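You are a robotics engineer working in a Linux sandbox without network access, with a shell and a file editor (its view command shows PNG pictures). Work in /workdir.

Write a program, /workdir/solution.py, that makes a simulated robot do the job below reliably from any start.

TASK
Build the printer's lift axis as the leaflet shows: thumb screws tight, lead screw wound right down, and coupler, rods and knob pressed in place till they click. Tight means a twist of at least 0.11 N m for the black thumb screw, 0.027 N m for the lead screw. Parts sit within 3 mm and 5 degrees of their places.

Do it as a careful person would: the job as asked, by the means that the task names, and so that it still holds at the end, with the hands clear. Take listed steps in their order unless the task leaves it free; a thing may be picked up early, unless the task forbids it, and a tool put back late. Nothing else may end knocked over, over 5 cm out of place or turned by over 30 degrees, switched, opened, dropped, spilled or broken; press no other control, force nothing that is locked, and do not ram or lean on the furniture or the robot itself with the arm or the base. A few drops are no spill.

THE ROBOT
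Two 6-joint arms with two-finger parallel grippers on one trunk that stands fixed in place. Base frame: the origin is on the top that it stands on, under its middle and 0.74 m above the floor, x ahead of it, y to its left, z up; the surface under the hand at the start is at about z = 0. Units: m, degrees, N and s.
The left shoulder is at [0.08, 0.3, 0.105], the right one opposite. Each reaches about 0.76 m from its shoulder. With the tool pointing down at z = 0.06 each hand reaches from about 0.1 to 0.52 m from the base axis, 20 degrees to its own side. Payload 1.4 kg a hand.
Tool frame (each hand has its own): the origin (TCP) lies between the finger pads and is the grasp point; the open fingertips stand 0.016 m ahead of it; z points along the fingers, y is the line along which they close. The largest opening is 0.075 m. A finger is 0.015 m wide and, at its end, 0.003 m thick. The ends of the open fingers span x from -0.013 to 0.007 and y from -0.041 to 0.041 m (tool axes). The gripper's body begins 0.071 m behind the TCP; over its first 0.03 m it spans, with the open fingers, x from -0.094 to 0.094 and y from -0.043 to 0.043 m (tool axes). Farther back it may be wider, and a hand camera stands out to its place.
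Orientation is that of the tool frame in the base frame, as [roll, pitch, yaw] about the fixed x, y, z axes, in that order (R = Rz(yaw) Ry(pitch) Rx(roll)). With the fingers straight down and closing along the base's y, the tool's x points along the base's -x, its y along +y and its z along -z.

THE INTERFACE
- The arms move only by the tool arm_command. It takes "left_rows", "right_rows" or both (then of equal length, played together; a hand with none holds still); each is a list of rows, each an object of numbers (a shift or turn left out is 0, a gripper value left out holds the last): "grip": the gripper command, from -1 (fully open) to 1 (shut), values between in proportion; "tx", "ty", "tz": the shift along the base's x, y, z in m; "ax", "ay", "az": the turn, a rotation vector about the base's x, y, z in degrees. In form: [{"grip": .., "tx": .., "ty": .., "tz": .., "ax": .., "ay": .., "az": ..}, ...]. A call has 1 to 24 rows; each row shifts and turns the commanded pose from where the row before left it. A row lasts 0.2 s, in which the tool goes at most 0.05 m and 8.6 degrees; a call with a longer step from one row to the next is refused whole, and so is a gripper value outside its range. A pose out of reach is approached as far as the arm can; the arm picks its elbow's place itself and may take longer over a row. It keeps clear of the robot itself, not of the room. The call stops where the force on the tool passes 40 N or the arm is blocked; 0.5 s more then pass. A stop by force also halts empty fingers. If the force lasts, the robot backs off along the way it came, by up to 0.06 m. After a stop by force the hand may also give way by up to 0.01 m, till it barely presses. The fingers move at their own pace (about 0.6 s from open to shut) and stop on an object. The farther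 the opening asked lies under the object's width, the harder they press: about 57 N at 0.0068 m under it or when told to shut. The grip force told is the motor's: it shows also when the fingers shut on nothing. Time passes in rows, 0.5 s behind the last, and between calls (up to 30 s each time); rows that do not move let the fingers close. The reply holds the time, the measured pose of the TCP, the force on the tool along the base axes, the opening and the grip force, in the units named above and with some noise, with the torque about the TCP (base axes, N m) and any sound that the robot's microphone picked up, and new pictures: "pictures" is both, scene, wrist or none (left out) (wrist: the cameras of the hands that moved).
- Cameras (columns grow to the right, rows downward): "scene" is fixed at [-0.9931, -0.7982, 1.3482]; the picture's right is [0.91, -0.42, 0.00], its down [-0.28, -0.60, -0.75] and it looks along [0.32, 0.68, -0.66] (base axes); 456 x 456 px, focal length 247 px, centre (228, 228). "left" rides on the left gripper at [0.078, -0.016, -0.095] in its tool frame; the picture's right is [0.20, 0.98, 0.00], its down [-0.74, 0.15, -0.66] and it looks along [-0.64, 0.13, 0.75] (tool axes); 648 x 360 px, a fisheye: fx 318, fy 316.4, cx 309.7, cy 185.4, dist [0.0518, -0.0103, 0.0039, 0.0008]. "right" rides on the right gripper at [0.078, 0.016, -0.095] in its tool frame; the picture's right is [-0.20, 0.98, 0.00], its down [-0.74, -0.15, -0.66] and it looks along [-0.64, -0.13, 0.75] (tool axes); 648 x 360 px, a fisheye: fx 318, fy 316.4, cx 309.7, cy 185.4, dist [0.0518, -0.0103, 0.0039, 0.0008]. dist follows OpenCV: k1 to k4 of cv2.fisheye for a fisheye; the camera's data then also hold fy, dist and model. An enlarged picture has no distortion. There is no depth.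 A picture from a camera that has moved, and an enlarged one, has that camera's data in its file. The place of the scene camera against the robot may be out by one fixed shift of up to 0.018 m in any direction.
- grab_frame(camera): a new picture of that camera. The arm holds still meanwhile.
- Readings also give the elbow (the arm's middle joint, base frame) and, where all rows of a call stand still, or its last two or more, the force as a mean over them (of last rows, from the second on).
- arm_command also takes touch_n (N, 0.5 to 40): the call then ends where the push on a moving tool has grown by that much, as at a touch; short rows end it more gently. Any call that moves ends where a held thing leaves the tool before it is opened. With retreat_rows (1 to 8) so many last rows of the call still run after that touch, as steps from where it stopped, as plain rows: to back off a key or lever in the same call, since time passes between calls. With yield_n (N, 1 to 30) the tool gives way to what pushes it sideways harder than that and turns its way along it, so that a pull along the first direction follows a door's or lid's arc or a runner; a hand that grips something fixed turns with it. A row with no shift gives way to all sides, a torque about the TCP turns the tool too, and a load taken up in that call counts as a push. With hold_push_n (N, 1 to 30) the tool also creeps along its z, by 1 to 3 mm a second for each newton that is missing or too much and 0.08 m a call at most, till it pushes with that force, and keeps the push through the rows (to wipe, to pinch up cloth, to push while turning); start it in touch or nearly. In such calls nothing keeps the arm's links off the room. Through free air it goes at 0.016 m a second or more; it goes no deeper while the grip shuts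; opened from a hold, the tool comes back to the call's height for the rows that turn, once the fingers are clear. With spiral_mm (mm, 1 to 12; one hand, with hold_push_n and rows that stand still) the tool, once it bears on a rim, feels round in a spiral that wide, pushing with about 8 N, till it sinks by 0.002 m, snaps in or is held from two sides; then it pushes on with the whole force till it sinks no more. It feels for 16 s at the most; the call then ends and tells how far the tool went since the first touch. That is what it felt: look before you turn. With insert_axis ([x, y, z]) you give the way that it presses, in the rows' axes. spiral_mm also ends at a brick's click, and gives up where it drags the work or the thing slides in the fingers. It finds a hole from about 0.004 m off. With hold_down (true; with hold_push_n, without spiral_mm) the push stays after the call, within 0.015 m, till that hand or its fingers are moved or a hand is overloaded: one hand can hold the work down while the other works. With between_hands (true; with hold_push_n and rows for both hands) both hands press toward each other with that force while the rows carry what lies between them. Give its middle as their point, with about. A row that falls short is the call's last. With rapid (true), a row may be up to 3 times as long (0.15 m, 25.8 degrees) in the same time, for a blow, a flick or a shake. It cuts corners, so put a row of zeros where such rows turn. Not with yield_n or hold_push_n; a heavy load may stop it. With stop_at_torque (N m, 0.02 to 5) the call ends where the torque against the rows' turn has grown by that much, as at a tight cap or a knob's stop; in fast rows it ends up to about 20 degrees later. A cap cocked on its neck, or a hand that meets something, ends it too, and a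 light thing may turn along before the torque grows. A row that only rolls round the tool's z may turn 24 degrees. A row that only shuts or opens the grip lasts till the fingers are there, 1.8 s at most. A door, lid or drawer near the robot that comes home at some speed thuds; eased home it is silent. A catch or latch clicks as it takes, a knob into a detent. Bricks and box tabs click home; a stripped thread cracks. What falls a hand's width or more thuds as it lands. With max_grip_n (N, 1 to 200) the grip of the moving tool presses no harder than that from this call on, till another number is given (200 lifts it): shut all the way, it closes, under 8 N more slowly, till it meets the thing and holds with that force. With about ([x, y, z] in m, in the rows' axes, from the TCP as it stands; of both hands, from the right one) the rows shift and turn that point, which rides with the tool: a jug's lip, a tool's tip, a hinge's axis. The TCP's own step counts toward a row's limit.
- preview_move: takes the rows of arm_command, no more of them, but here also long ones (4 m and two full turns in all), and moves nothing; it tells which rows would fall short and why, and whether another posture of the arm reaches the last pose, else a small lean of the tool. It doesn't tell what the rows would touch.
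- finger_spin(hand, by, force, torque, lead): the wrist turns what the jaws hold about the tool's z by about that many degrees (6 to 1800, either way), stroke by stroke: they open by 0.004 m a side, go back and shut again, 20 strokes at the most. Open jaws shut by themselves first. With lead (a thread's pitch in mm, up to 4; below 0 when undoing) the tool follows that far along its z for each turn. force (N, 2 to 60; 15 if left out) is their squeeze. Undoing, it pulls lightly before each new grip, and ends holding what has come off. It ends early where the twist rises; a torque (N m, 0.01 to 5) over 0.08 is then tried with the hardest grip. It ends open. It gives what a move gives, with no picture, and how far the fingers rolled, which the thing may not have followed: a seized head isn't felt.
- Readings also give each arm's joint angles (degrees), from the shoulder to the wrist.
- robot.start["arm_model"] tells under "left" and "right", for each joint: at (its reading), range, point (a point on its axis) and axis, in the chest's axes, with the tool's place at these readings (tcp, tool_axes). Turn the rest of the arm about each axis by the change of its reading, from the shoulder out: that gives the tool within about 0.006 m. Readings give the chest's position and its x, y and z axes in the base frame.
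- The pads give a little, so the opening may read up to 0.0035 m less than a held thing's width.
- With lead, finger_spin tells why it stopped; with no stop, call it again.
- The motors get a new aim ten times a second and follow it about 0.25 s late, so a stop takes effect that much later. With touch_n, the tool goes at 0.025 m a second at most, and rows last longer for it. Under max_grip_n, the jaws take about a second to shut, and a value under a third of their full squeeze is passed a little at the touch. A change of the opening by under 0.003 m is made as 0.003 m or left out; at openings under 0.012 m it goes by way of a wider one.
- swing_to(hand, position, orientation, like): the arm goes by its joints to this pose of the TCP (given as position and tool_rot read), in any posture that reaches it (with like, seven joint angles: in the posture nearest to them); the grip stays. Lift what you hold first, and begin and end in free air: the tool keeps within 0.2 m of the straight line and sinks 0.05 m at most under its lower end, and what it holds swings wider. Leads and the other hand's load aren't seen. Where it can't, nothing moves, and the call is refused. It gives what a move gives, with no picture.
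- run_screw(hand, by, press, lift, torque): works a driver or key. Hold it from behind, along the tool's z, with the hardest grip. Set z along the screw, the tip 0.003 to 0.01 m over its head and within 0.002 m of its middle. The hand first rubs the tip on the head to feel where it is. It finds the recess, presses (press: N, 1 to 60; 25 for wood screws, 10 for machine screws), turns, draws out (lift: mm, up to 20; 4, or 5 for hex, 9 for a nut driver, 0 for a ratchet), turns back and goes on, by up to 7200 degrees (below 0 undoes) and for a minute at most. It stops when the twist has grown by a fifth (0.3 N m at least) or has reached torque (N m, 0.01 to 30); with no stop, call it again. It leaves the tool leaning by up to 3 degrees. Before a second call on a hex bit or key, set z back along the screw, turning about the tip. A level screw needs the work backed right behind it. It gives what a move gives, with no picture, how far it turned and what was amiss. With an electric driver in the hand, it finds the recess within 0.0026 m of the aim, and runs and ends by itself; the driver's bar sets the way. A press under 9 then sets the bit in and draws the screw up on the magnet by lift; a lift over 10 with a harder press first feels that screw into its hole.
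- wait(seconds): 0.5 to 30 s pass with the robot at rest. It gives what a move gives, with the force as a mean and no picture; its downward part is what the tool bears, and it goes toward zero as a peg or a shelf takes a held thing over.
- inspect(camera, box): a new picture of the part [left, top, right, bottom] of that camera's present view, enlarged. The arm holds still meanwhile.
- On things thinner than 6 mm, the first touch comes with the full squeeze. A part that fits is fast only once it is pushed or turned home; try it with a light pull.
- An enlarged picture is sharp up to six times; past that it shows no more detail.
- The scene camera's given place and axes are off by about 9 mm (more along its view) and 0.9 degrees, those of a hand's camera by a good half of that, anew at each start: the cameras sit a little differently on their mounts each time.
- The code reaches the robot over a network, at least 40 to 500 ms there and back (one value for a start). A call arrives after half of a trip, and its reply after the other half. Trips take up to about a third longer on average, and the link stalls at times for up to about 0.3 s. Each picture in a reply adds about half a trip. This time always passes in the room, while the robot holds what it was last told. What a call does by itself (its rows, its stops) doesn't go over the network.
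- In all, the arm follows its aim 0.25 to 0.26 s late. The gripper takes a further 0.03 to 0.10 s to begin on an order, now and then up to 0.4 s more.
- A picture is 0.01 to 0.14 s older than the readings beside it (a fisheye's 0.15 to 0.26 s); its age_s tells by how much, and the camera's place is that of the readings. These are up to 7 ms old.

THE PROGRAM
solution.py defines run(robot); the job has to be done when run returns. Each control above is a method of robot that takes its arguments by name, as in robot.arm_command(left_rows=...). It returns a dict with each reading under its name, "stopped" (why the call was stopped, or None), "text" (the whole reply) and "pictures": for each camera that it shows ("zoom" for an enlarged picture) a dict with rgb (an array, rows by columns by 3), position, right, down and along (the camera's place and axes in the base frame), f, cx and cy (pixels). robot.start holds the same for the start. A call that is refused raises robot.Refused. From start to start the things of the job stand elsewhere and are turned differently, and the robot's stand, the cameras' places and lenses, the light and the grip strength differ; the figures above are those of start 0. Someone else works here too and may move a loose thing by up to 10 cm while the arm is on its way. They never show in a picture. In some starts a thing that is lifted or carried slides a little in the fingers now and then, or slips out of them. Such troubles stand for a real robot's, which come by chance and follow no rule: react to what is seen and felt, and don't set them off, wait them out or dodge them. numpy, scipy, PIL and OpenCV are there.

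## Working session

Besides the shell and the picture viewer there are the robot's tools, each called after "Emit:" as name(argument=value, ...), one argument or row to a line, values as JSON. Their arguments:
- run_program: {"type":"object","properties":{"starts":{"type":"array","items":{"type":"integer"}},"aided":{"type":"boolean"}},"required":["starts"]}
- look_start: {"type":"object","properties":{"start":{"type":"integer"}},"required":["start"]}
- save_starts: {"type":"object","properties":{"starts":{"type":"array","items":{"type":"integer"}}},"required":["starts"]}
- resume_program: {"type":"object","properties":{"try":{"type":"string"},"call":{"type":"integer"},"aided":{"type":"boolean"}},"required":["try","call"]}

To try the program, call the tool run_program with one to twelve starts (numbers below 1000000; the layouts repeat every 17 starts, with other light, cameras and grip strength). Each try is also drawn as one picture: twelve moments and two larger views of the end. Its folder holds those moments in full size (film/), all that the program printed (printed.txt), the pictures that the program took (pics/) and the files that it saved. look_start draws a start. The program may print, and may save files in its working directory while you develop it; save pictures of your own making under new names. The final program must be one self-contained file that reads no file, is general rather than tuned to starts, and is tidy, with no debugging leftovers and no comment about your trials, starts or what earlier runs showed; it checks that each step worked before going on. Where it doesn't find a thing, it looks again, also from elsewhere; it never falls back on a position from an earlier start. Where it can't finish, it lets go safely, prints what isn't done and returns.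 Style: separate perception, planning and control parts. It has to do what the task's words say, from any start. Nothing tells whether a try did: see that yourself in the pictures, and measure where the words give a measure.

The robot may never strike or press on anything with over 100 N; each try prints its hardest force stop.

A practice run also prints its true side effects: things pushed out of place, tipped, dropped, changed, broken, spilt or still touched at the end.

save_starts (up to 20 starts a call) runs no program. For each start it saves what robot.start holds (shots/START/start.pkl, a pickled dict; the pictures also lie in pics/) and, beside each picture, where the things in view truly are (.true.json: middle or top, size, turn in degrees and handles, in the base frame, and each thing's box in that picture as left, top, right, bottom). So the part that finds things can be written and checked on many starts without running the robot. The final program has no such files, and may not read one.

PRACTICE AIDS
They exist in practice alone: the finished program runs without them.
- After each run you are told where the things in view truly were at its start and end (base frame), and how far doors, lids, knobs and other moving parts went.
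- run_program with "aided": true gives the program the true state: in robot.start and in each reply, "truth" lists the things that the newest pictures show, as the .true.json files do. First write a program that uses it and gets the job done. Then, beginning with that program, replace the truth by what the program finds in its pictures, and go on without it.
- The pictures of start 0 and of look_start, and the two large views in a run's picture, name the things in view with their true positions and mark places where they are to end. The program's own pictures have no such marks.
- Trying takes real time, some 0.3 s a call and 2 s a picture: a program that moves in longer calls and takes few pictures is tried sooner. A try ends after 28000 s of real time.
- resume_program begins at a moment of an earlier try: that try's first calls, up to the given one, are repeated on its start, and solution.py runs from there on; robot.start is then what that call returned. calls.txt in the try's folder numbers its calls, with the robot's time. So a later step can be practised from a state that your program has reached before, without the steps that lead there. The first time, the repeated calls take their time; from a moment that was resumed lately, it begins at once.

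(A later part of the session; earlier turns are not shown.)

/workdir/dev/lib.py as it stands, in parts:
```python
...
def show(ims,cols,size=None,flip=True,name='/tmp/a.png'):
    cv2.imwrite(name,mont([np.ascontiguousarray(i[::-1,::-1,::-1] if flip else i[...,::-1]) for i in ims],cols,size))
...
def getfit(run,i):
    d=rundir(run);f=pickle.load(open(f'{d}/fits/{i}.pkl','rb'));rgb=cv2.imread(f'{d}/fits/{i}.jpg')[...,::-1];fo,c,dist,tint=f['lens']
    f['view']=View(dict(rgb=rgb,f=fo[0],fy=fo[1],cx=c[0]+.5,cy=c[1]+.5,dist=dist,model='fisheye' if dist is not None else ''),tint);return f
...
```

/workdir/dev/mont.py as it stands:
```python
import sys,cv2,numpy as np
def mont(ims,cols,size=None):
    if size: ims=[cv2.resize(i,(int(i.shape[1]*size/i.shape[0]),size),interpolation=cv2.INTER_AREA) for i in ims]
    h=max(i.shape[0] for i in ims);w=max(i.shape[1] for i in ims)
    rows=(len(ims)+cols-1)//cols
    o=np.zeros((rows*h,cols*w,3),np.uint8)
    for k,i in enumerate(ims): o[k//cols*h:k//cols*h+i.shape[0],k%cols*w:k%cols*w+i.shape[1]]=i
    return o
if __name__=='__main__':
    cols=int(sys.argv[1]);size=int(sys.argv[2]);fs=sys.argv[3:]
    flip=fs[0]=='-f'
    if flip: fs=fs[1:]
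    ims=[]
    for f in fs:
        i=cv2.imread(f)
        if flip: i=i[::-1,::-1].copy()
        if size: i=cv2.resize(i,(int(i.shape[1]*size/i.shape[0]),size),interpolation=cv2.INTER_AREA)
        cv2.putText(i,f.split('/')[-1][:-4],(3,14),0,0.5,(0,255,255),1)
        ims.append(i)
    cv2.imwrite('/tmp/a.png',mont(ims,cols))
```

```bash
cd /workdir; for s in 3 5; do echo "=== $s"; W=220 dev/lg 028_start$s "CHECKPOINT coupler" | grep -v "^\S* \S* fit#.* foot" | head -70; done
```

```text
=== 3
[222 336] CHECKPOINT coupler 222
[222 336] move name=rod 1 hand=right cost=0.8688 tilt=10.0 pinch=[0.    0.    0.108] relay=False
[231 345] gripped name=rod 1 w=0.0089 miss=[-0.  -0.4 -0.8]
[232 347] CHECKPOINT held rod 1 232
[239 356] fit#69 left rod 1 sup 0.22 n 44 surprise 1.4 BAD [ 0.6 -0.2 -0.1  0.1 -0.  -0. ]
[246 364] SETTLE [[-0.7, 0.2, 3.4], [1.7, -0.0, 0.8], [1.1, 0.9, 0.5], [-2.9, -2.4, -1.1], [0.9, 1.4, 1.7], [1.6, -0.7, -0.5]] dq [ 0.03 -0.05  0.17 -0.2   0.35 -0.11] q [55. 21. 74. 76.  0. -0.] F [ 0.5 -0.6 -0.5]
[247 366] enter name=rod 1 attempt=0 miss=1.4252 past=-0.1514 F=[0.7 0.2 4.3]
[252 367] fit#73 left rod 1 sup 0.18 n 51 surprise 0.8 BAD [ 0.1 -0.  -0.1  0.1  0.1  0. ]
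[257 374] enter name=rod 1 attempt=1 miss=0.2984 past=-0.2722 F=[1.8 1.6 4.2]
[262 380] enter name=rod 1 attempt=2 miss=0.4851 past=-0.1507 F=[1.5 2.1 5.1]
[265 384] enter name=rod 1 attempt=3 miss=0.4598 past=-0.4102 F=[1.9 1.3 3.2]
[274 394] enter name=rod 1 attempt=4 miss=0.5611 past=-0.2163 F=[1.4 0.7 3.6]
[278 399] enter name=rod 1 attempt=5 miss=0.054 past=-0.1123 F=[1.5 1.4 2.7]
[284 406] enter name=rod 1 attempt=6 miss=0.2549 past=-0.394 F=[1.  2.1 3.9]
[291 413] enter name=rod 1 attempt=7 miss=0.3889 past=-0.1337 F=[1.6 1.4 4. ]
[299 422] enter name=rod 1 attempt=8 miss=0.3746 past=-0.2367 F=[0.6 1.5 3. ]
[306 430] enter name=rod 1 attempt=9 miss=0.0668 past=0.0303 F=[1.  1.  3.5]
[307 432] CRASH Traceback (most recent call last):
    try: f(robot)
    steps(x,[n for n in SEATS if 'screw ' not in n][:11])
    x.job.put(h,n,SEATS[n]);TRACE.say('truth',n,truth_of(x,n),truth_of(x,'foot'))
  File "/workdir/dev/src/j_job.py", line 32, in put
    fitting.lower()
  File "/workdir/dev/src/i_skills.py", line 232, in lower
    self.enter(entry)
  File "/workdir/dev/src/i_skills.py", line 227, in enter
    raise Setback(f'the {self.name} does not go in')
lib.Setback: the rod 1 does not go in

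=== 5
[226 367] CHECKPOINT coupler 226
[226 367] move name=rod 1 hand=right cost=1.107 tilt=10.0 pinch=[0.    0.    0.108] relay=False
[235 380] gripped name=rod 1 w=0.009 miss=[-0.6 -0.4 -1.1]
[236 382] CHECKPOINT held rod 1 236
[243 389] fit#65 left rod 1 sup 0.20 n 65 surprise 1.0 BAD [-0.6  0.1  0.2  0.   0.1  0. ]
[247 396] enter name=rod 1 attempt=0 miss=0.1922 past=0.1483 F=[1.8 1.1 4.6]
[252 397] fit#69 left rod 1 sup 0.30 n 65 surprise 1.1 BAD [ 0.  -0.  -0.1  0.1  0.3 -0. ]
[260 406] enter name=rod 1 attempt=1 miss=0.9707 past=0.3372 F=[1.4 0.8 3.5]
[269 416] enter name=rod 1 attempt=2 miss=0.4033 past=0.1641 F=[-0.4  1.3  2.5]
[277 425] SETTLE [[-0.4, -1.7, 1.1], [-1.1, 0.2, -0.6], [1.0, -1.2, -0.4], [-0.6, -0.0, 0.8], [0.7, 0.1, -1.0], [1.6, 0.9, 1.3]] dq [-0.01  0.07 -0.39  0.05 -0.   -0.12] q [35. 13. 85. 77. -1. -7.] F [ 1.9  1.  -0.9]
[278 426] enter name=rod 1 attempt=3 miss=1.7793 past=0.276 F=[0.7 1.  3.1]
[286 434] SETTLE [[0.2, -0.3, 2.6], [-1.1, 0.2, -2.0], [-0.3, -0.9, 0.2], [0.6, -0.8, -0.4], [-1.3, -0.3, -0.2], [1.0, 0.5, 1.3]] dq [-0.02  0.01 -0.31  0.12  0.01  0.  ] q [35. 13. 85. 77. -1. -7.] F [-0.8 -0.9 -0.6]
[287 436] enter name=rod 1 attempt=4 miss=0.5139 past=0.3663 F=[1.9 0.8 5.1]
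[292 442] enter name=rod 1 attempt=5 miss=0.3569 past=0.2047 F=[1.4 1.  4.3]
[298 448] enter name=rod 1 attempt=6 miss=0.3887 past=0.1958 F=[0.9 1.8 4. ]
[302 454] enter name=rod 1 attempt=7 miss=0.302 past=0.0867 F=[1.1 0.7 5.5]
[310 463] SETTLE [[1.1, -0.9, 2.0], [-2.5, 0.2, -0.5], [0.1, -1.1, -0.3], [-0.8, -0.2, -0.7], [1.1, 1.2, 2.0], [0.8, 0.2, 1.2]] dq [-0.03  0.   -0.27  0.13  0.05  0.11] q [35. 12. 86. 77. -1. -7.] F [ 1.9  0.6 -0.1]
[311 464] enter name=rod 1 attempt=8 miss=0.5118 past=0.2926 F=[-0.1  0.7  2.4]
[318 473] enter name=rod 1 attempt=9 miss=0.1403 past=5.1983 F=[1.1 1.9 0.1]
[320 476] lowered name=rod 1 height=3.9614 floor=2.0 F=[1.8 0.6 2.2]
[321 478] press push=4 height=4.2734 F=[-1.4 -1.3  1.1] lat=[2.3 1. ]
[322 479] press push=7 height=4.2208 F=[1.6 1.5 4.7] lat=[2.3 1.2]
[323 481] press push=10 height=3.9921 F=[0.3 0.8 6.9] lat=[2.4 1.1]
[324 483] press push=13 height=3.7765 F=[-1.  -0.5  9.4] lat=[2.5 1.2]
[325 484] press push=16 height=3.043 F=[ 0.1  0.  11.4] lat=[2.7 1.1]
[326 486] press push=19 height=2.364 F=[-2.  -0.4 16.5] lat=[2.3 0.4]
[327 486]   reply arm_command {} None ['heard: snap']
[327 488] press push=22 height=0.6704 F=[ 0.7 -0.1 19.6] lat=[-0.9 -2.1]
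[332 492] seated name=rod 1 seen=True off=[ 0.9 -0.6 -1.2  0.2 -0.2 -0. ]
[332 492] truth rod 1 ([0.309, -0.113, 0.093], 84.0, 0, 'est', [0.3157, -0.1108, 0.0911], 39.8, 0.4) ([0.305, -0.155, 0.023], -96.0, 0, 'est', [0.311, -0.1523, 0.0226], 84.8, 0.1)
[332 492] CHECKPOINT rod 1 332
[332 492] move name=rod 2 hand=right cost=0.9216 tilt=10.0 pinch=[0.    0.    0.108] relay=False
[342 504] gripped name=rod 2 w=0.009 miss=[0.  0.3 0.4]
[343 505] CHECKPOINT held rod 2 343
[349 509] fit#77 left rod 2 sup 0.21 n 61 surprise 1.2 BAD [ 0.  -0.   0.1  0.  -0.3 -0. ]
[353 516] enter name=rod 2 attempt=0 miss=0.2685 past=0.2804 F=[1.  1.1 5.4]
[358 517] fit#81 left rod 2 sup 0.18 n 66 surprise 1.2 BAD [-0.4  0.   0.   0.  -0.1 -0. ]
[365 526] enter name=rod 2 attempt=1 miss=0.2149 past=0.0819 F=[1.2 1.5 3.4]
[373 535] enter name=rod 2 attempt=2 miss=0.2087 past=0.1569 F=[0.8 1.5 3.5]
[379 542] enter name=rod 2 attempt=3 miss=0.1034 past=0.2281 F=[1.6 0.8 2.7]
[388 552] enter name=rod 2 attempt=4 miss=0.3872 past=0.1033 F=[0.8 0.8 2.8]
[393 558] enter name=rod 2 attempt=5 miss=0.4552 past=0.0141 F=[1.2 0.4 3.3]
[401 566] SETTLE [[0.7, 0.1, 2.2], [-0.5, -0.2, 1.1], [-1.4, -0.7, -0.3], [1.2, 0.6, -0.2], [-0.8, -0.0, 0.7], [-0.8, -0.5, -1.2]] dq [-0.02  0.02  0.27 -0.11 -0.02 -0.18] q [22.  3. 96. 77. -1. -4.] F [-1.7 -0.4 -2.3]
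[402 567] enter name=rod 2 attempt=6 miss=1.3298 past=0.036 F=[1.4 0.8 4.1]
[407 573] enter name=rod 2 attempt=7 miss=0.3295 past=-0.1505 F=[ 0.9 -0.3  2.9]
[413 580] enter name=rod 2 attempt=8 miss=0.4322 past=-0.0461 F=[1.2 0.7 4.2]
[417 586] enter name=rod 2 attempt=9 miss=0.2191 past=0.1926 F=[1.7 1.6 4.1]
[418 587] CRASH Traceback (most recent call last):
    try: f(robot)
    steps(x,[n for n in SEATS if 'screw ' not in n][:11])
    x.job.put(h,n,SEATS[n]);TRACE.say('truth',n,truth_of(x,n),truth_of(x,'foot'))
  File "/workdir/dev/src/j_job.py", line 32, in put
    fitting.lower()
  File "/workdir/dev/src/i_skills.py", line 232, in lower
    self.enter(entry)
  File "/workdir/dev/src/i_skills.py", line 227, in enter
    raise Setback(f'the {self.name} does not go in')
lib.Setback: the rod 2 does not go in
```

```bash
cd /workdir; W=220 dev/lg 028_start3 "CHECKPOINT held rod 1" | head -20; grep -n "fit#6[4-9]\|fit#7[0-9]" runs/028_start3/log.txt; cat dev/lg dev/fv.py
```

```text
[232 347] CHECKPOINT held rod 1 232
[239 356] fit#69 left rod 1 sup 0.22 n 44 surprise 1.4 BAD [ 0.6 -0.2 -0.1  0.1 -0.  -0. ]
[246 364] SETTLE [[-0.7, 0.2, 3.4], [1.7, -0.0, 0.8], [1.1, 0.9, 0.5], [-2.9, -2.4, -1.1], [0.9, 1.4, 1.7], [1.6, -0.7, -0.5]] dq [ 0.03 -0.05  0.17 -0.2   0.35 -0.11] q [55. 21. 74. 76.  0. -0.] F [ 0.5 -0.6 -0.5]
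[247 366] enter name=rod 1 attempt=0 miss=1.4252 past=-0.1514 F=[0.7 0.2 4.3]
[252 367] fit#73 left rod 1 sup 0.18 n 51 surprise 0.8 BAD [ 0.1 -0.  -0.1  0.1  0.1  0. ]
[257 374] enter name=rod 1 attempt=1 miss=0.2984 past=-0.2722 F=[1.8 1.6 4.2]
[262 380] enter name=rod 1 attempt=2 miss=0.4851 past=-0.1507 F=[1.5 2.1 5.1]
[265 384] enter name=rod 1 attempt=3 miss=0.4598 past=-0.4102 F=[1.9 1.3 3.2]
[274 394] enter name=rod 1 attempt=4 miss=0.5611 past=-0.2163 F=[1.4 0.7 3.6]
[278 399] enter name=rod 1 attempt=5 miss=0.054 past=-0.1123 F=[1.5 1.4 2.7]
[284 406] enter name=rod 1 attempt=6 miss=0.2549 past=-0.394 F=[1.  2.1 3.9]
[291 413] enter name=rod 1 attempt=7 miss=0.3889 past=-0.1337 F=[1.6 1.4 4. ]
[299 422] enter name=rod 1 attempt=8 miss=0.3746 past=-0.2367 F=[0.6 1.5 3. ]
[306 430] enter name=rod 1 attempt=9 miss=0.0668 past=0.0303 F=[1.  1.  3.5]
[307 432] CRASH Traceback (most recent call last):
    try: f(robot)
    steps(x,[n for n in SEATS if 'screw ' not in n][:11])
    x.job.put(h,n,SEATS[n]);TRACE.say('truth',n,truth_of(x,n),truth_of(x,'foot'))
  File "/workdir/dev/src/j_job.py", line 32, in put
    fitting.lower()
122:[226 340] fit#64 right rod 1 sup 0.81 n 136 surprise 1.7  [ 1.7  1.3  0.1 -0.2 -0.9  0. ]
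123:[228 342] fit#65 right rod 1 sup 0.82 n 136 surprise 1.3  [ 1.5 -0.3  0.1 -0.1 -0.1 -0. ]
126:[236 356] fit#66 left foot sup 0.67 n 262 surprise 2.4  [-1.5  2.7  0.3  0.   0.  -0.4]
127:[237 356] fit#67 right foot sup 0.77 n 251 surprise 2.9  [ 0.8 -2.1  0.6 -0.2 -0.1  0.2]
128:[238 356] fit#68 right rod 1 sup 0.76 n 78 surprise 4.2  [10.2 -0.7  1.7  0.1 -4.6  0.1]
129:[239 356] fit#69 left rod 1 sup 0.22 n 44 surprise 1.4 BAD [ 0.6 -0.2 -0.1  0.1 -0.  -0. ]
132:[249 367] fit#70 left foot sup 0.69 n 260 surprise 2.1  [ 0.9 -1.4 -0.2  0.  -0.   0.4]
133:[250 367] fit#71 right foot sup 0.72 n 262 surprise 3.1  [-1.2  0.8 -0.2  0.1  0.1 -0.3]
134:[251 367] fit#72 right rod 1 sup 0.73 n 82 surprise 0.9  [-1.2 -0.2 -0.2 -0.1  0.7 -0. ]
135:[252 367] fit#73 left rod 1 sup 0.18 n 51 surprise 0.8 BAD [ 0.1 -0.  -0.1  0.1  0.1  0. ]
#!/bin/bash
# lg RUN [from-regex] : log without good fits
f=$(ls -d /workdir/runs/$1* | head -1)/log.txt
awk -v r="${2:-.}" '$0~r{p=1} p' $f | grep -vE "^ +[~^]+$|^Traceback|^  File .*(exp|solution).py" | awk '!/fit#/ || /BAD/' | cut -c1-${W:-230}
from lib import *
# python3 fv.py RUN cols size idx...  (-n: no overlay)
a=sys.argv[1:];plain='-n' in a
if plain: a.remove('-n')
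run,cols,size=a[0],int(a[1]),int(a[2]);ims=[]
for i in a[3:]:
    f=getfit(run,i);im=f['view'].rgb.copy();k=size/max(im.shape[:2]);im=cv2.resize(im,None,fx=k,fy=k,interpolation=cv2.INTER_AREA)
    if not plain:
      for key,c in(('px0',(255,0,255)),('px',(0,255,0))):
        for p in f[key]:
            if np.abs(p).max()<5000: cv2.circle(im,tuple(int(round(((x+.5)*k-.5)*8)) for x in p),6,c,-1,cv2.LINE_AA,3)
    im=np.ascontiguousarray(im[::-1,::-1]);cv2.putText(im,'%s %s %.2f'%(i,f['name'],f['sup']),(3,14),0,0.5,(255,255,0),1);ims.append(im)
show(ims,cols,None,False)
```

```bash
cd /workdir/dev; python3 fv.py 028_start3 3 560 65 66 67 68 69 72
```

```text
(no output)
```

View /tmp/a.png

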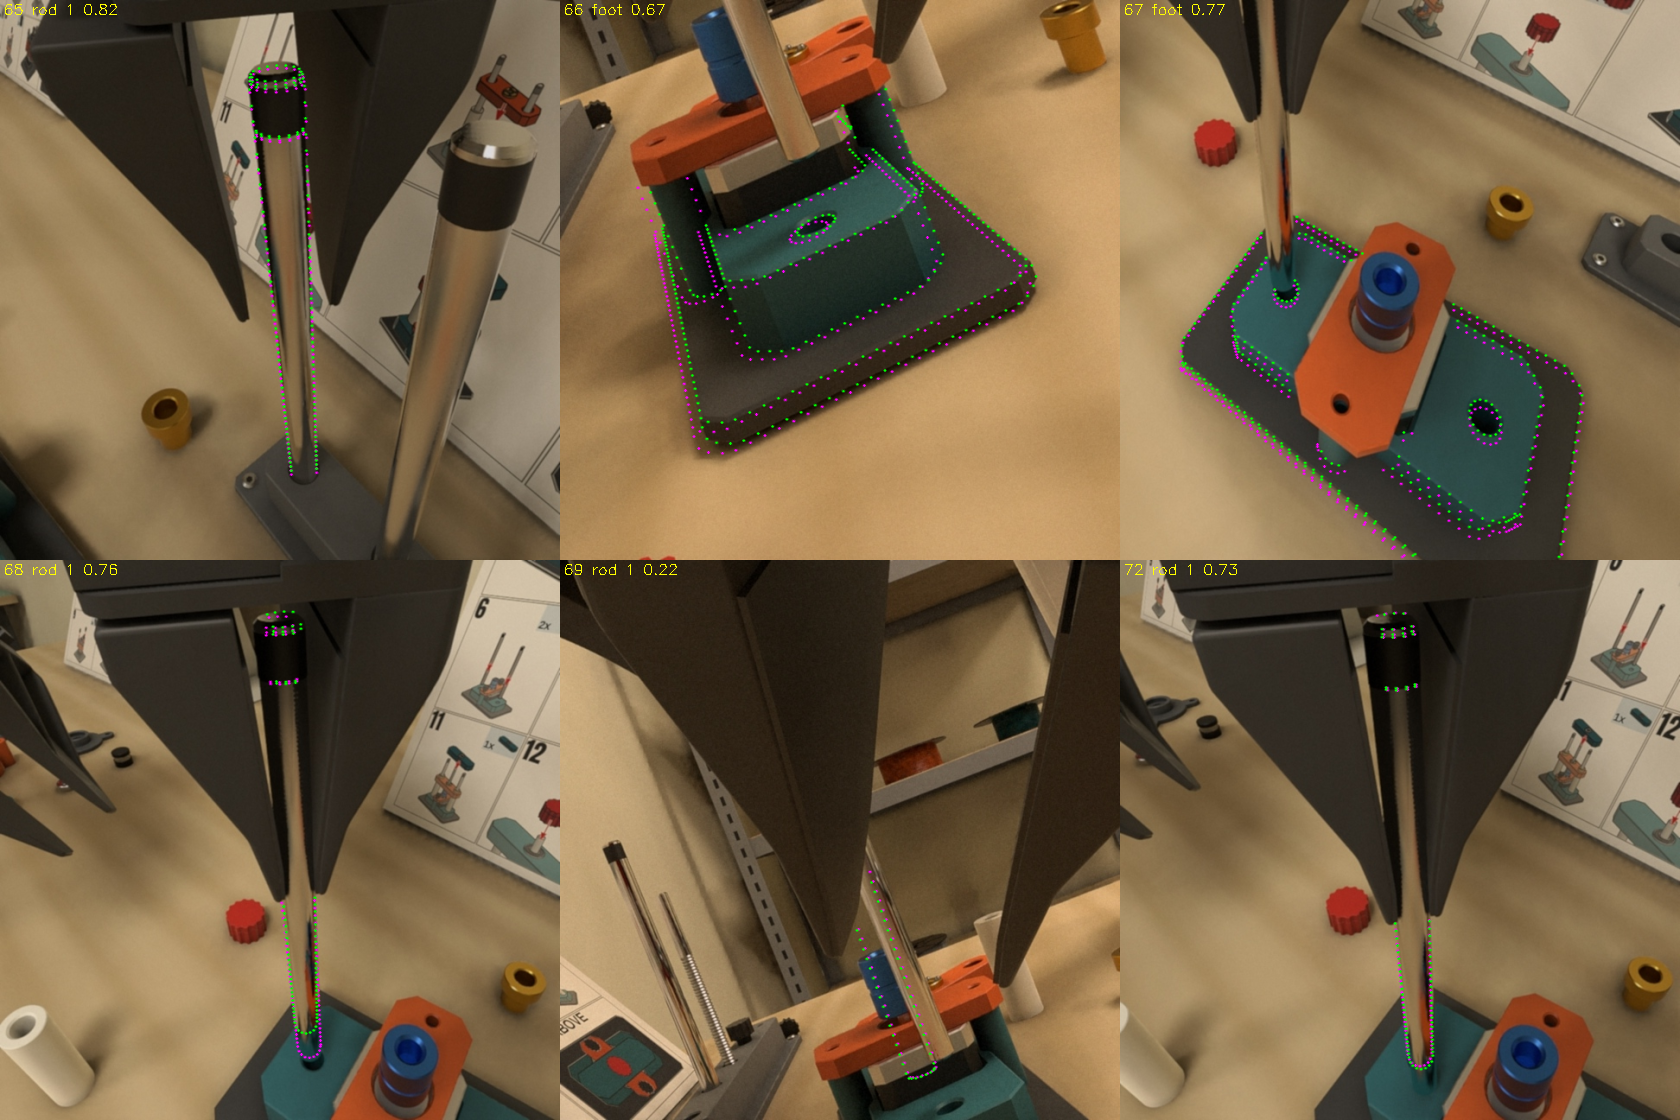

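```bash
cd /workdir; tail -25 /tmp/ps.txt | cut -c1-150; for s in 6 12 16; do echo "=== $s"; W=200 dev/lg 028_start$s "COMPARE" | grep -v "enter name=rod\|SETTLE" | head -44; done
```

```text
16M/0.2/23s 16M/0.5/0s 4M/0.0/0s 3M/0.0/0s 578M/19.7/18s 16M/0.5/0s 4M/0.0/0s 3M/0.0/0s 575M/15.4/14s 15M/0.5/0s 4M/0.0/0s 3M/0.0/0s 567M/17.5/16s 16M
16M/0.2/23s 16M/0.5/0s 4M/0.0/0s 3M/0.0/0s 578M/20.7/22s 16M/0.5/0s 4M/0.0/0s 3M/0.0/0s 575M/18.4/20s 16M/0.5/0s 4M/0.0/0s 3M/0.0/0s 567M/18.6/20s 16M
16M/0.2/23s 16M/0.5/0s 4M/0.0/0s 3M/0.0/0s 579M/21.2/26s 16M/0.5/0s 4M/0.0/0s 3M/0.0/0s 575M/19.7/24s 16M/0.5/0s 4M/0.0/0s 3M/0.0/0s 567M/17.7/22s 16M
16M/0.2/23s 16M/0.5/0s 4M/0.0/0s 3M/0.0/0s 579M/21.2/29s 16M/0.5/0s 4M/0.0/0s 3M/0.0/0s 576M/20.5/28s 16M/0.5/0s 4M/0.0/0s 3M/0.0/0s 568M/18.6/25s 16M
16M/0.2/23s 16M/0.5/0s 4M/0.0/0s 3M/0.0/0s 579M/21.1/32s 16M/0.5/0s 4M/0.0/0s 3M/0.0/0s 576M/20.9/32s 16M/0.5/0s 4M/0.0/0s 3M/0.0/0s 568M/18.7/28s 15M
16M/0.2/23s 16M/0.5/1s 4M/0.0/0s 3M/0.0/0s 579M/19.4/33s 16M/0.5/0s 4M/0.0/0s 3M/0.0/0s 576M/19.1/32s 16M/0.5/0s 4M/0.0/0s 3M/0.0/0s 568M/18.9/32s 14M
16M/0.2/23s 16M/0.5/1s 4M/0.0/0s 3M/0.0/0s 624M/18.7/34s 16M/0.5/0s 4M/0.0/0s 3M/0.0/0s 613M/19.0/35s 16M/0.5/0s 4M/0.0/0s 3M/0.0/0s 568M/18.0/33s 16M
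16M/0.2/23s 16M/0.5/1s 4M/0.0/0s 3M/0.0/0s 588M/18.9/37s 16M/0.5/1s 4M/0.0/0s 3M/0.0/0s 650M/19.1/38s 16M/0.5/1s 4M/0.0/0s 3M/0.0/0s 568M/16.7/33s 16M
16M/0.2/23s 16M/0.5/1s 4M/0.0/0s 3M/0.0/0s 588M/17.7/38s 15M/0.5/1s 4M/0.0/0s 3M/0.0/0s 650M/18.0/38s 16M/0.5/1s 4M/0.0/0s 3M/0.0/0s 468M/17.1/36s 16M
16M/0.2/24s 16M/0.5/1s 4M/0.0/0s 3M/0.0/0s 589M/17.1/39s 16M/0.5/1s 4M/0.0/0s 3M/0.0/0s 651M/17.1/39s 16M/0.5/1s 4M/0.0/0s 3M/0.0/0s 468M/16.2/37s 16M
16M/0.2/24s 16M/0.5/1s 4M/0.0/0s 3M/0.0/0s 589M/20.9/51s 16M/0.5/1s 4M/0.0/0s 3M/0.0/0s 651M/16.3/40s 15M/0.5/1s 4M/0.0/0s 3M/0.0/0s 468M/15.5/37s 14M
16M/0.2/24s 16M/0.5/1s 4M/0.0/0s 3M/0.0/0s 589M/23.2/60s 14M/0.5/1s 4M/0.0/0s 3M/0.0/0s 651M/15.5/40s 16M/0.5/1s 4M/0.0/0s 3M/0.0/0s 469M/14.8/38s 16M
16M/0.2/24s 16M/0.5/1s 15M/0.5/1s 4M/0.0/0s 3M/0.0/0s 651M/14.8/40s 16M/0.5/1s 4M/0.0/0s 3M/0.0/0s 469M/14.1/38s 14M/0.5/1s 4M/0.0/0s 3M/0.0/0s 637M/1
16M/0.2/24s 15M/0.5/1s 4M/0.0/0s 3M/0.0/0s 651M/14.1/40s 14M/0.5/1s 4M/0.0/0s 3M/0.0/0s 469M/13.6/39s 14M/0.5/1s 4M/0.0/0s 3M/0.0/0s 638M/16.9/49s 14M
16M/0.2/24s 16M/0.5/1s 4M/0.0/0s 3M/0.0/0s 652M/13.7/41s 15M/0.5/1s 4M/0.0/0s 3M/0.0/0s 469M/13.0/39s 14M/0.5/1s 4M/0.0/0s 3M/0.0/0s 638M/16.1/49s 14M
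16M/0.2/24s 14M/0.5/1s 4M/0.0/0s 3M/0.0/0s 652M/13.2/42s 16M/0.5/1s 4M/0.0/0s 3M/0.0/0s 470M/12.6/40s 14M/0.5/1s 4M/0.0/0s 3M/0.0/0s 638M/15.4/49s 
16M/0.2/24s 14M/0.5/1s 4M/0.0/0s 3M/0.0/0s 652M/12.6/42s 17M/0.5/1s 4M/0.0/0s 3M/0.0/0s 470M/12.3/41s 14M/0.5/1s 4M/0.0/0s 3M/0.0/0s 639M/15.0/50s 
16M/0.2/24s 14M/0.5/2s 14M/0.5/1s 4M/0.0/0s 3M/0.0/0s 470M/11.8/41s 14M/0.6/2s 4M/0.0/0s 3M/0.0/0s 639M/14.5/50s 
16M/0.2/24s 14M/0.5/2s 4M/0.0/0s 3M/0.0/0s 471M/11.3/41s 14M/0.6/2s 4M/0.0/0s 3M/0.0/0s 640M/14.0/51s 
16M/0.2/24s 14M/0.5/2s 14M/0.6/2s 
16M/0.2/24s 
16M/0.2/24s 
16M/0.2/24s 
16M/0.2/24s 
18M/0.2/24s 
=== 6
[162 281] COMPARE foot [1, 2, -1] 0/0 | carriage [0, 3, 0] 0/0 | top block [2, 3, 0] 0/0 | strap [0, 2, 0] 0/0 | motor [3, 1, 0] 0/0 | knob [2, 0, 0] 0/0 | coupler [1, 1, 0] 89/90 | bushing 1 [1, 1, 0
[162 281] CHECKPOINT survey 162
[162 281] move name=motor hand=left cost=0.5654 tilt=0.0 pinch=[0.   0.   0.03] relay=False
[174 300] gripped name=motor w=0.0418 miss=[ 0.2  0.2 -0.2]
[175 301] CHECKPOINT held motor 175
[184 314] enter name=motor attempt=0 miss=0.2526 past=6.0158 F=[-0.6  1.2 -2.1]
[186 317] lowered name=motor height=-0.1164 floor=0.0 F=[ 0.5  0.2 -3.2]
[189 320] seated name=motor seen=True off=[ 0.1  0.2 -1.4 -0.   0.8  0.1]
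[189 320] truth motor ([0.184, -0.091, 0.038], -54.0, 0, 'est', [0.1848, -0.0881, 0.0368], -144.3, 0.8) ([0.184, -0.09, 0.023], -54.0, 0, 'est', [0.185, -0.0876, 0.0224], 125.7, 0.0)
[189 320] CHECKPOINT motor 189
[189 320] move name=strap hand=left cost=0.7969 tilt=0.0 pinch=[0.     0.     0.0086] relay=False
[201 334] gripped name=strap w=0.0329 miss=[-0.4  0.4 -0.2]
[202 335] CHECKPOINT held strap 202
[216 350] lowered name=strap height=-0.7594 floor=0.0 F=[ 0.5 -0.3 -0.1]
[219 353] seated name=strap seen=True off=[-0.7 -0.4  0.   0.4  0.9 -0. ]
[219 353] truth strap ([0.184, -0.091, 0.05], -54.0, 0, 'est', [0.1842, -0.0886, 0.0504], 35.6, 1.0) ([0.184, -0.09, 0.023], -54.0, 0, 'est', [0.1844, -0.0879, 0.0225], 125.6, 0.0)
[219 353] CHECKPOINT strap 219
[219 353] move name=coupler hand=left cost=6.2902 tilt=44.0 pinch=[0.0014 0.     0.0164] relay=False
[226 363] gripped name=coupler w=0.018 miss=[-0.2 -0.6 -0.2]
[227 364] CHECKPOINT held coupler 227
[243 385] enter name=coupler attempt=0 miss=0.4262 past=4.1382 F=[-0.4  0.3 -0.3]
[245 388] lowered name=coupler height=1.494 floor=2.0 F=[ 0.2 -0.4  0.9]
[246 390] press push=4.0 height=-1.0832 F=[-2.1 -0.1  1.3] lat=[1.2 1. ]
[247 392] press push=7.0 height=-1.177 F=[0.4 0.1 7.6] lat=[0.4 0.4]
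[248 393] press push=10.0 height=-0.2407 F=[ 0.8  0.3 10.7] lat=[-0.2 -0.2]
[249 395] press push=13.0 height=0.0052 F=[-0.7  0.2 12.5] lat=[-0.1 -0.6]
[250 396] press push=16.0 height=1.1067 F=[-0.9 -0.3 15.5] lat=[-0.7 -0.9]
[255 401] fit#63 right coupler sup 0.33 n 162 surprise 3.1 BAD [ 1.3 -0.5  0.2 -0.1 -0.3 -0. ]
[255 401] seated name=coupler seen=True off=[ 0.1 -0.2  1.3 -0.1  1.4  0. ]
[255 401] pressing name=coupler hand=right cost=0.7241 tilt=0.0 pinch=[0.    0.    0.015]
[264 414] gripped name=coupler w=0.018 miss=[-0.1  0.7  0.2]
[265 416] press push=4 height=-1.3384 F=[1.2 1.3 5.8] lat=[1.6 1. ]
[266 418] press push=7 height=-1.504 F=[0.6 1.8 8.7] lat=[1.6 0.6]
[267 419] press push=10 height=-1.2146 F=[ 1.   0.8 12. ] lat=[1.3 0.6]
[268 421] press push=13 height=-1.068 F=[-0.7 -0.8 12.7] lat=[1.6 0.9]
[269 423] press push=16 height=-0.8286 F=[ 2.   1.5 17.6] lat=[1.6 0.3]
[270 424] press push=19 height=-0.7376 F=[ 0.1 -2.  18. ] lat=[2.  0.4]
[271 426] press push=22 height=-0.5847 F=[ 1.1 -0.3 22.5] lat=[1.7 0.5]
[272 427] press push=25 height=-1.3801 F=[ 0.   1.4 23.9] lat=[ 1.3 -0.8]
[273 429] press push=28 height=-2.8258 F=[-0.6  0.3 25.8] lat=[ 1.5 -0.2]
[274 430] press push=31 height=-7.5004 F=[-0.2 -0.1 27.1] lat=[ 0.9 -1.5]
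[278 435] seated name=coupler clicked=False seen=True off=[ 0.8 -0.9  1.6  1.9  0.4  0. ]
[278 435] truth coupler ([0.185, -0.088, 0.068], 35.0, 159, 'est', [0.1854, -0.0865, 0.0713], 96.1, 1.9) ([0.184, -0.09, 0.023], -54.0, 0, 'est', [0.1841, -0.0874, 0.0225], 125.8, 0.0)
[278 435] CHECKPOINT coupler 278
=== 12
[182 387] COMPARE foot [0, 1, -1] 0/0 | carriage [2, 2, 0] 0/0 | top block [2, 1, 0] 0/0 | strap [-1, -1, 0] 0/0 | knob [-1, 0, 0] 0/0 | coupler [-2, 1, -1] 88/90 | bushing 1 [-2, 0, 0] 0/0 | bushing 
[182 387] CHECKPOINT survey 182
[182 387] move name=motor hand=left cost=2.1713 tilt=26.0 pinch=[0.   0.   0.03] relay=False
[194 408] gripped name=motor w=0.0416 miss=[ 0.4 -0.3 -0.8]
[195 410] CHECKPOINT held motor 195
[204 430] enter name=motor attempt=0 miss=0.0848 past=7.8463 F=[ 0.9 -0.8 -0.8]
[206 434] lowered name=motor height=-0.8854 floor=0.0 F=[-0.8  1.  -0.8]
[209 437] seated name=motor seen=True off=[ 0.6 -0.3 -1.6  0.   0.5  0.1]
[209 437] truth motor ([0.293, -0.062, 0.038], 19.0, 0, 'est', [0.2929, -0.0611, 0.0366], 19.0, 0.5) ([0.292, -0.062, 0.023], -71.0, 0, 'est', [0.292, -0.0611, 0.0225], 109.0, 0.1)
[209 437] CHECKPOINT motor 209
[209 437] move name=strap hand=right cost=0.9877 tilt=0.0 pinch=[0.     0.     0.0086] relay=False
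[220 460] gripped name=strap w=0.0329 miss=[-0.1 -0.4  0.7]
[221 461] CHECKPOINT held strap 221
[235 485] lowered name=strap height=4.0025 floor=0.0 F=[0.9 5.6 5. ]
[238 489] fit#60 right strap sup 0.00 n 208 surprise 0.4 BAD [ 0.2 -0.1  0.6  0.   0.   0. ]
[238 489] seated name=strap seen=False off=[0. 0. 0. 0. 0. 0.]
[238 489] truth strap ([0.288, -0.033, 0.042], -71.0, 44, 'est', [0.2927, -0.0625, 0.0504], 19.1, 0.1) ([0.292, -0.062, 0.023], -71.0, 0, 'est', [0.2928, -0.0625, 0.0226], 109.1, 0.1)
[238 489] CHECKPOINT strap 238
[238 489] move name=coupler hand=left cost=6.0291 tilt=44.0 pinch=[0.0014 0.     0.0164] relay=False
[249 506] gripped name=coupler w=0.0178 miss=[ 0.4 -0.   0.1]
[250 508] CHECKPOINT held coupler 250
[257 518] fit#66 left coupler sup 0.42 n 92 surprise 1.1 BAD [-0.6  0.  -0.7  0.   1.3  0. ]
[261 526] enter name=coupler attempt=0 miss=0.2033 past=4.5864 F=[1.  0.4 0.5]
[263 530] lowered name=coupler height=1.3378 floor=2.0 F=[ 0.3 -0.1  0.4]
[264 532] press push=4.0 height=1.4929 F=[ 0.8 -0.8  4. ] lat=[ 0.2 -0.7]
[265 534] press push=7.0 height=2.435 F=[ 1.4 -2.2  6.3] lat=[ 0.4 -0.6]
[266 536] press push=10.0 height=3.6045 F=[0.9 1.3 9. ] lat=[ 0.7 -0.2]
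[267 538] press push=13.0 height=4.2404 F=[ 1.9 -0.9 12.8] lat=[ 1.1 -0.1]
[268 538]   reply arm_command {} None ['heard: snap']
[268 540] press push=16.0 height=4.7027 F=[ 2.3 -0.7 14.8] lat=[ 1.5 -0.2]
[272 546] fit#68 left coupler sup 0.45 n 159 surprise 1.7 BAD [ 0.8  0.4 -2.6 -0.3 -0.3 -0. ]
[273 546] seated name=coupler seen=True off=[ 0.4  0.1 -0.8 -1.   0.3  0. ]
[273 546] truth coupler ([0.292, -0.062, 0.07], -175.0, 0, 'est', [0.2913, -0.0617, 0.069], -176.0, 1.0) ([0.292, -0.062, 0.023], -71.0, 0, 'est', [0.2918, -0.0613, 0.0226], 109.0, 0.1)
[273 546] CHECKPOINT coupler 273
[273 546] move name=rod 1 hand=right cost=1.299 tilt=10.0 pinch=[0.    0.    0.108] relay=False
[285 570] gripped name=rod 1 w=0.0088 miss=[-0.2  0.9  0.2]
[286 572] CHECKPOINT held rod 1 286
[293 581] fit#75 left rod 1 sup 0.22 n 42 surprise 1.8 BAD [-0.3  0.1  0.1 -0.1 -0.3 -0. ]
[304 594] fit#79 left rod 1 sup 0.22 n 52 surprise 2.3 BAD [-1.5  0.3  0.2 -0.   0.2  0. ]
[364 681] CRASH Traceback (most recent call last):
    try: f(robot)
    steps(x,[n for n in SEATS if 'screw ' not in n][:11])
    x.job.put(h,n,SEATS[n]);TRACE.say('truth',n,truth_of(x,n),truth_of(x,'foot'))
  File "/workdir/dev/src/j_job.py", line 32, in put
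=== 16
[187 328] COMPARE foot [-2, 2, -1] 0/0 | carriage [-3, 2, 0] 0/0 | top block [-3, 3, 0] 0/0 | strap [-2, -1, 0] 0/0 | knob [-1, -1, 0] 0/0 | coupler [-3, 0, -1] 90/90 | bushing 1 [-3, 1, 0] 0/0 | bush
[187 328] CHECKPOINT survey 187
[187 328] MISSING the motor is not where it was
[228 405] identify name=motor merits=[(0.08, 0, 21), (0.08, 0, 7), (0.06, 0, 68)]
[228 405] fit#52 right motor sup 0.10 n 440 surprise 1.3 BAD [-6.3 -3.1  0.1  0.   0.  -0.5]
[231 410] identify name=motor merits=[(0.05, 0, -4), (0.04, 0, 73), (0.03, 0, 21)]
[231 410] fit#53 right motor sup 0.05 n 439 surprise 1.0 BAD [ 4.4  3.5  0.1  0.  -0.  -0.2]
[237 449] identify name=motor merits=[(0.24, 0, 0), (0.15, 0, 53), (0.14, 0, 34)]
[237 449] fit#54 right motor sup 0.26 n 364 surprise 0.9 BAD [ 1.8  1.6 -0.7  0.1 -0.1  0. ]
[240 455] identify name=motor merits=[(0.05, 0, 52), (0.03, 0, 37), (0.01, 0, -2)]
[240 455] fit#55 right motor sup 0.09 n 436 surprise 1.6 BAD [ 2.   9.2 -0.3  0.  -0.   0.1]
[242 460] identify name=motor merits=[(0.23, 0, 78), (0.23, 0, -12), (0.11, 0, 19)]
[242 460] fit#56 right motor sup 0.22 n 372 surprise 0.8 BAD [ 0.5 -0.1 -0.8  0.1  0.1 -0. ]
[242 460] CRASH Traceback (most recent call last):
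    if n not in x.belief.local: raise Missing(n)
lib.Missing: the motor is not where it was

During handling of the above exception, another exception occurred:

    try: f(robot)
    steps(x,[n for n in SEATS if 'screw ' not in n][:11])
    except Missing as e: TRACE.say('MISSING',e);x.job.finder.search(n)
  File "/workdir/dev/src/j_find.py", line 176, in search
    raise Setback(f'the {name} is not to be found')
lib.Setback: the motor is not to be found
```

```bash
cd /workdir; grep -n "coupler\|bore" runs/028_start6/log.txt | head -20 | cut -c1-220; echo; grep -n "fit#5[0-9]\|fit#6[0-1]" runs/028_start12/log.txt; ls runs/028_start12 runs/028_start12/film | head -40
```

```text
37:[97 163] identify name=coupler merits=[(0.86, 90, -86), (0.85, 90, -86), (0.85, 90, -86), (0.83, 90, 94)]
38:[97 163] fit#27 left coupler sup 0.96 n 141 surprise 0.8  [-0.4 -0.6 -1.2  0.9  0.3  0. ]
39:[99 167] fit#28 left coupler sup 0.97 n 151 surprise 0.6  [-0.1  0.5 -0.1  0.1  0.2  0. ]
40:[100 167] bore width=9.4 angle=145.9323
64:[162 281] COMPARE foot [1, 2, -1] 0/0 | carriage [0, 3, 0] 0/0 | top block [2, 3, 0] 0/0 | strap [0, 2, 0] 0/0 | motor [3, 1, 0] 0/0 | knob [2, 0, 0] 0/0 | coupler [1, 1, 0] 89/90 | bushing 1 [1, 1, 0] 0/0 | sleeve 1 
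93:[219 353] move name=coupler hand=left cost=6.2902 tilt=44.0 pinch=[0.0014 0.     0.0164] relay=False
94:[222 359] fit#54 left coupler sup 0.90 n 160 surprise 2.0  [ 0.  -0.2  0.7 -0.5 -0.6  0. ]
95:[224 360] fit#55 left coupler sup 0.86 n 157 surprise 1.3  [ 0.3 -0.  -0.8 -0.4 -0.3 -0. ]
96:[226 363] gripped name=coupler w=0.018 miss=[-0.2 -0.6 -0.2]
97:[227 364] CHECKPOINT held coupler 227
102:[234 374] fit#60 left coupler sup 0.73 n 92 surprise 1.2  [-1.   0.   0.3  0.1  1.8  0. ]
103:[235 374] fit#61 right coupler sup 0.94 n 107 surprise 2.8  [ 0.2 -0.5 -1.  -0.1 -0.4  0. ]
104:[243 385] enter name=coupler attempt=0 miss=0.4262 past=4.1382 F=[-0.4  0.3 -0.3]
105:[245 388] lowered name=coupler height=1.494 floor=2.0 F=[ 0.2 -0.4  0.9]
111:[254 401] fit#62 left coupler sup 0.52 n 159 surprise 1.5  [ 0.2 -0.3 -0.6 -0.1  1.4  0. ]
112:[255 401] fit#63 right coupler sup 0.33 n 162 surprise 3.1 BAD [ 1.3 -0.5  0.2 -0.1 -0.3 -0. ]
113:[255 401] seated name=coupler seen=True off=[ 0.1 -0.2  1.3 -0.1  1.4  0. ]
114:[255 401] pressing name=coupler hand=right cost=0.7241 tilt=0.0 pinch=[0.    0.    0.015]
115:[259 409] fit#64 right coupler sup 0.57 n 161 surprise 2.5  [-0.6 -1.5 -2.  -0.2 -0.3 -0. ]
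116:[261 411] fit#65 right coupler sup 0.62 n 161 surprise 1.5  [ 0.5 -0.  -0.9  0.1  0.1  0. ]

82:[185 396] fit#50 left motor sup 0.96 n 372 surprise 2.2  [ 2.4  1.8 -0.3  0.1  0.   0. ]
83:[187 398] fit#51 left motor sup 0.96 n 375 surprise 1.4  [-0.7  0.7 -0.3  0.   0.2 -0.2]
87:[200 424] fit#52 left foot sup 0.96 n 355 surprise 1.1  [-0.4 -0.4  0.4 -0.1  0.  -0.1]
88:[201 424] fit#53 left motor sup 0.95 n 332 surprise 1.3  [ 0.7  0.3  0.3 -0.   0.1  0.1]
91:[209 437] fit#54 left motor sup 0.92 n 261 surprise 1.4  [ 0.8 -0.4 -1.6  0.   0.5  0.1]
96:[215 451] fit#55 right strap sup 0.92 n 208 surprise 3.1  [ 0.2  1.6 -1.8 -0.2  0.3  0.1]
97:[217 454] fit#56 right strap sup 0.94 n 208 surprise 2.4  [-0.  -0.5 -0.7 -0.1  0.2 -0. ]
100:[224 465] fit#57 right foot sup 0.87 n 351 surprise 2.3  [-2.3 -0.8  0.3 -0.1  0.2  0.2]
101:[225 465] fit#58 right motor sup 0.90 n 96 surprise 3.0  [-0.9 -0.7 -0.1  0.4 -0.  -0.4]
102:[226 465] fit#59 right strap sup 0.95 n 171 surprise 0.5  [ 0.1  0.  -0.1 -0.1  0.4 -0.1]
105:[238 489] fit#60 right strap sup 0.00 n 208 surprise 0.4 BAD [ 0.2 -0.1  0.6  0.   0.   0. ]
110:[242 497] fit#61 left coupler sup 0.94 n 159 surprise 2.2  [ 0.7  0.4  0.9  0.  -0.6 -0. ]
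runs/028_start12:
calls.txt
coupler.ck
film
film.png
fits
held coupler.ck
held motor.ck
held rod 1.ck
held strap.ck
log.pkl
log.txt
motor.ck
pics
printed.txt
solution.py
strap.ck
survey.ck

runs/028_start12/film:
00_0s.png
01_24s.png
02_61s.png
03_88s.png
04_129s.png
05_165s.png
06_222s.png
07_283s.png
08_353s.png
09_444s.png
10_581s.png
11_682s.png
```

```bash
cd /workdir/dev; python3 - <<'E'
from lib import *
ims=[]
for run,i in (('028_start6',27),('028_start6',28),('028_start6',54),('028_start12',57),('028_start12',58),('028_start12',59),('028_start12',60),('028_start6',64)):
    f=getfit(run,i);im=f['view'].rgb.copy();k=420/max(im.shape[:2]);im=cv2.resize(im,None,fx=k,fy=k,interpolation=cv2.INTER_AREA)
    if run.endswith('12'):
      for key,c in(('px0',(255,0,255)),('px',(0,255,0))):
        for p in f[key]:
            if np.abs(p).max()<5000: cv2.circle(im,tuple(int(round(((x+.5)*k-.5)*8)) for x in p),6,c,-1,cv2.LINE_AA,3)
    im=np.ascontiguousarray(im[::-1,::-1]);cv2.putText(im,'%s %s %.2f'%(i,f['name'],f['sup']),(3,14),0,0.5,(255,255,0),1);ims.append(im)
show(ims,4,None,False)
E
grep -n "" ../runs/028_start12/log.txt | sed -n 98,106p | cut -c1-200; sed -n 222,238p ../runs/028_start12/calls.txt | cut -c1-170
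```

```text
98:[220 460] gripped name=strap w=0.0329 miss=[-0.1 -0.4  0.7]
99:[221 461] CHECKPOINT held strap 221
100:[224 465] fit#57 right foot sup 0.87 n 351 surprise 2.3  [-2.3 -0.8  0.3 -0.1  0.2  0.2]
101:[225 465] fit#58 right motor sup 0.90 n 96 surprise 3.0  [-0.9 -0.7 -0.1  0.4 -0.  -0.4]
102:[226 465] fit#59 right strap sup 0.95 n 171 surprise 0.5  [ 0.1  0.  -0.1 -0.1  0.4 -0.1]
103:[233 480] SETTLE [[2.8, 20.7, 4.9], [2.7, 20.6, 2.1], [2.9, 20.7, 0.9], [3.1, 20.5, 0.6], [3.0, 20.6, 0.6], [3.2, 19.2, 0.3]] dq [ 0.35 -0.15 -0.01 -3.36 -3.16 -0.11] q [42. 24. 88. 66. -2. 23.] F
104:[235 485] lowered name=strap height=4.0025 floor=0.0 F=[0.9 5.6 5. ]
105:[238 489] fit#60 right strap sup 0.00 n 208 surprise 0.4 BAD [ 0.2 -0.1  0.6  0.   0.   0. ]
106:[238 489] seated name=strap seen=False off=[0. 0. 0. 0. 0. 0.]
222 463.2 s arm_command
223 464.9 s arm_command
224 465.4 s inspect
225 466.1 s inspect
226 466.7 s inspect
227 468.8 s arm_command
228 470.5 s arm_command
229 472.2 s arm_command
230 473.9 s arm_command
231 475.8 s arm_command
232 477.8 s arm_command
233 479.6 s arm_command
234 481.9 s arm_command
235 485.4 s arm_command
236 486.8 s arm_command
237 488.8 s arm_command
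238 489.2 s inspect
```

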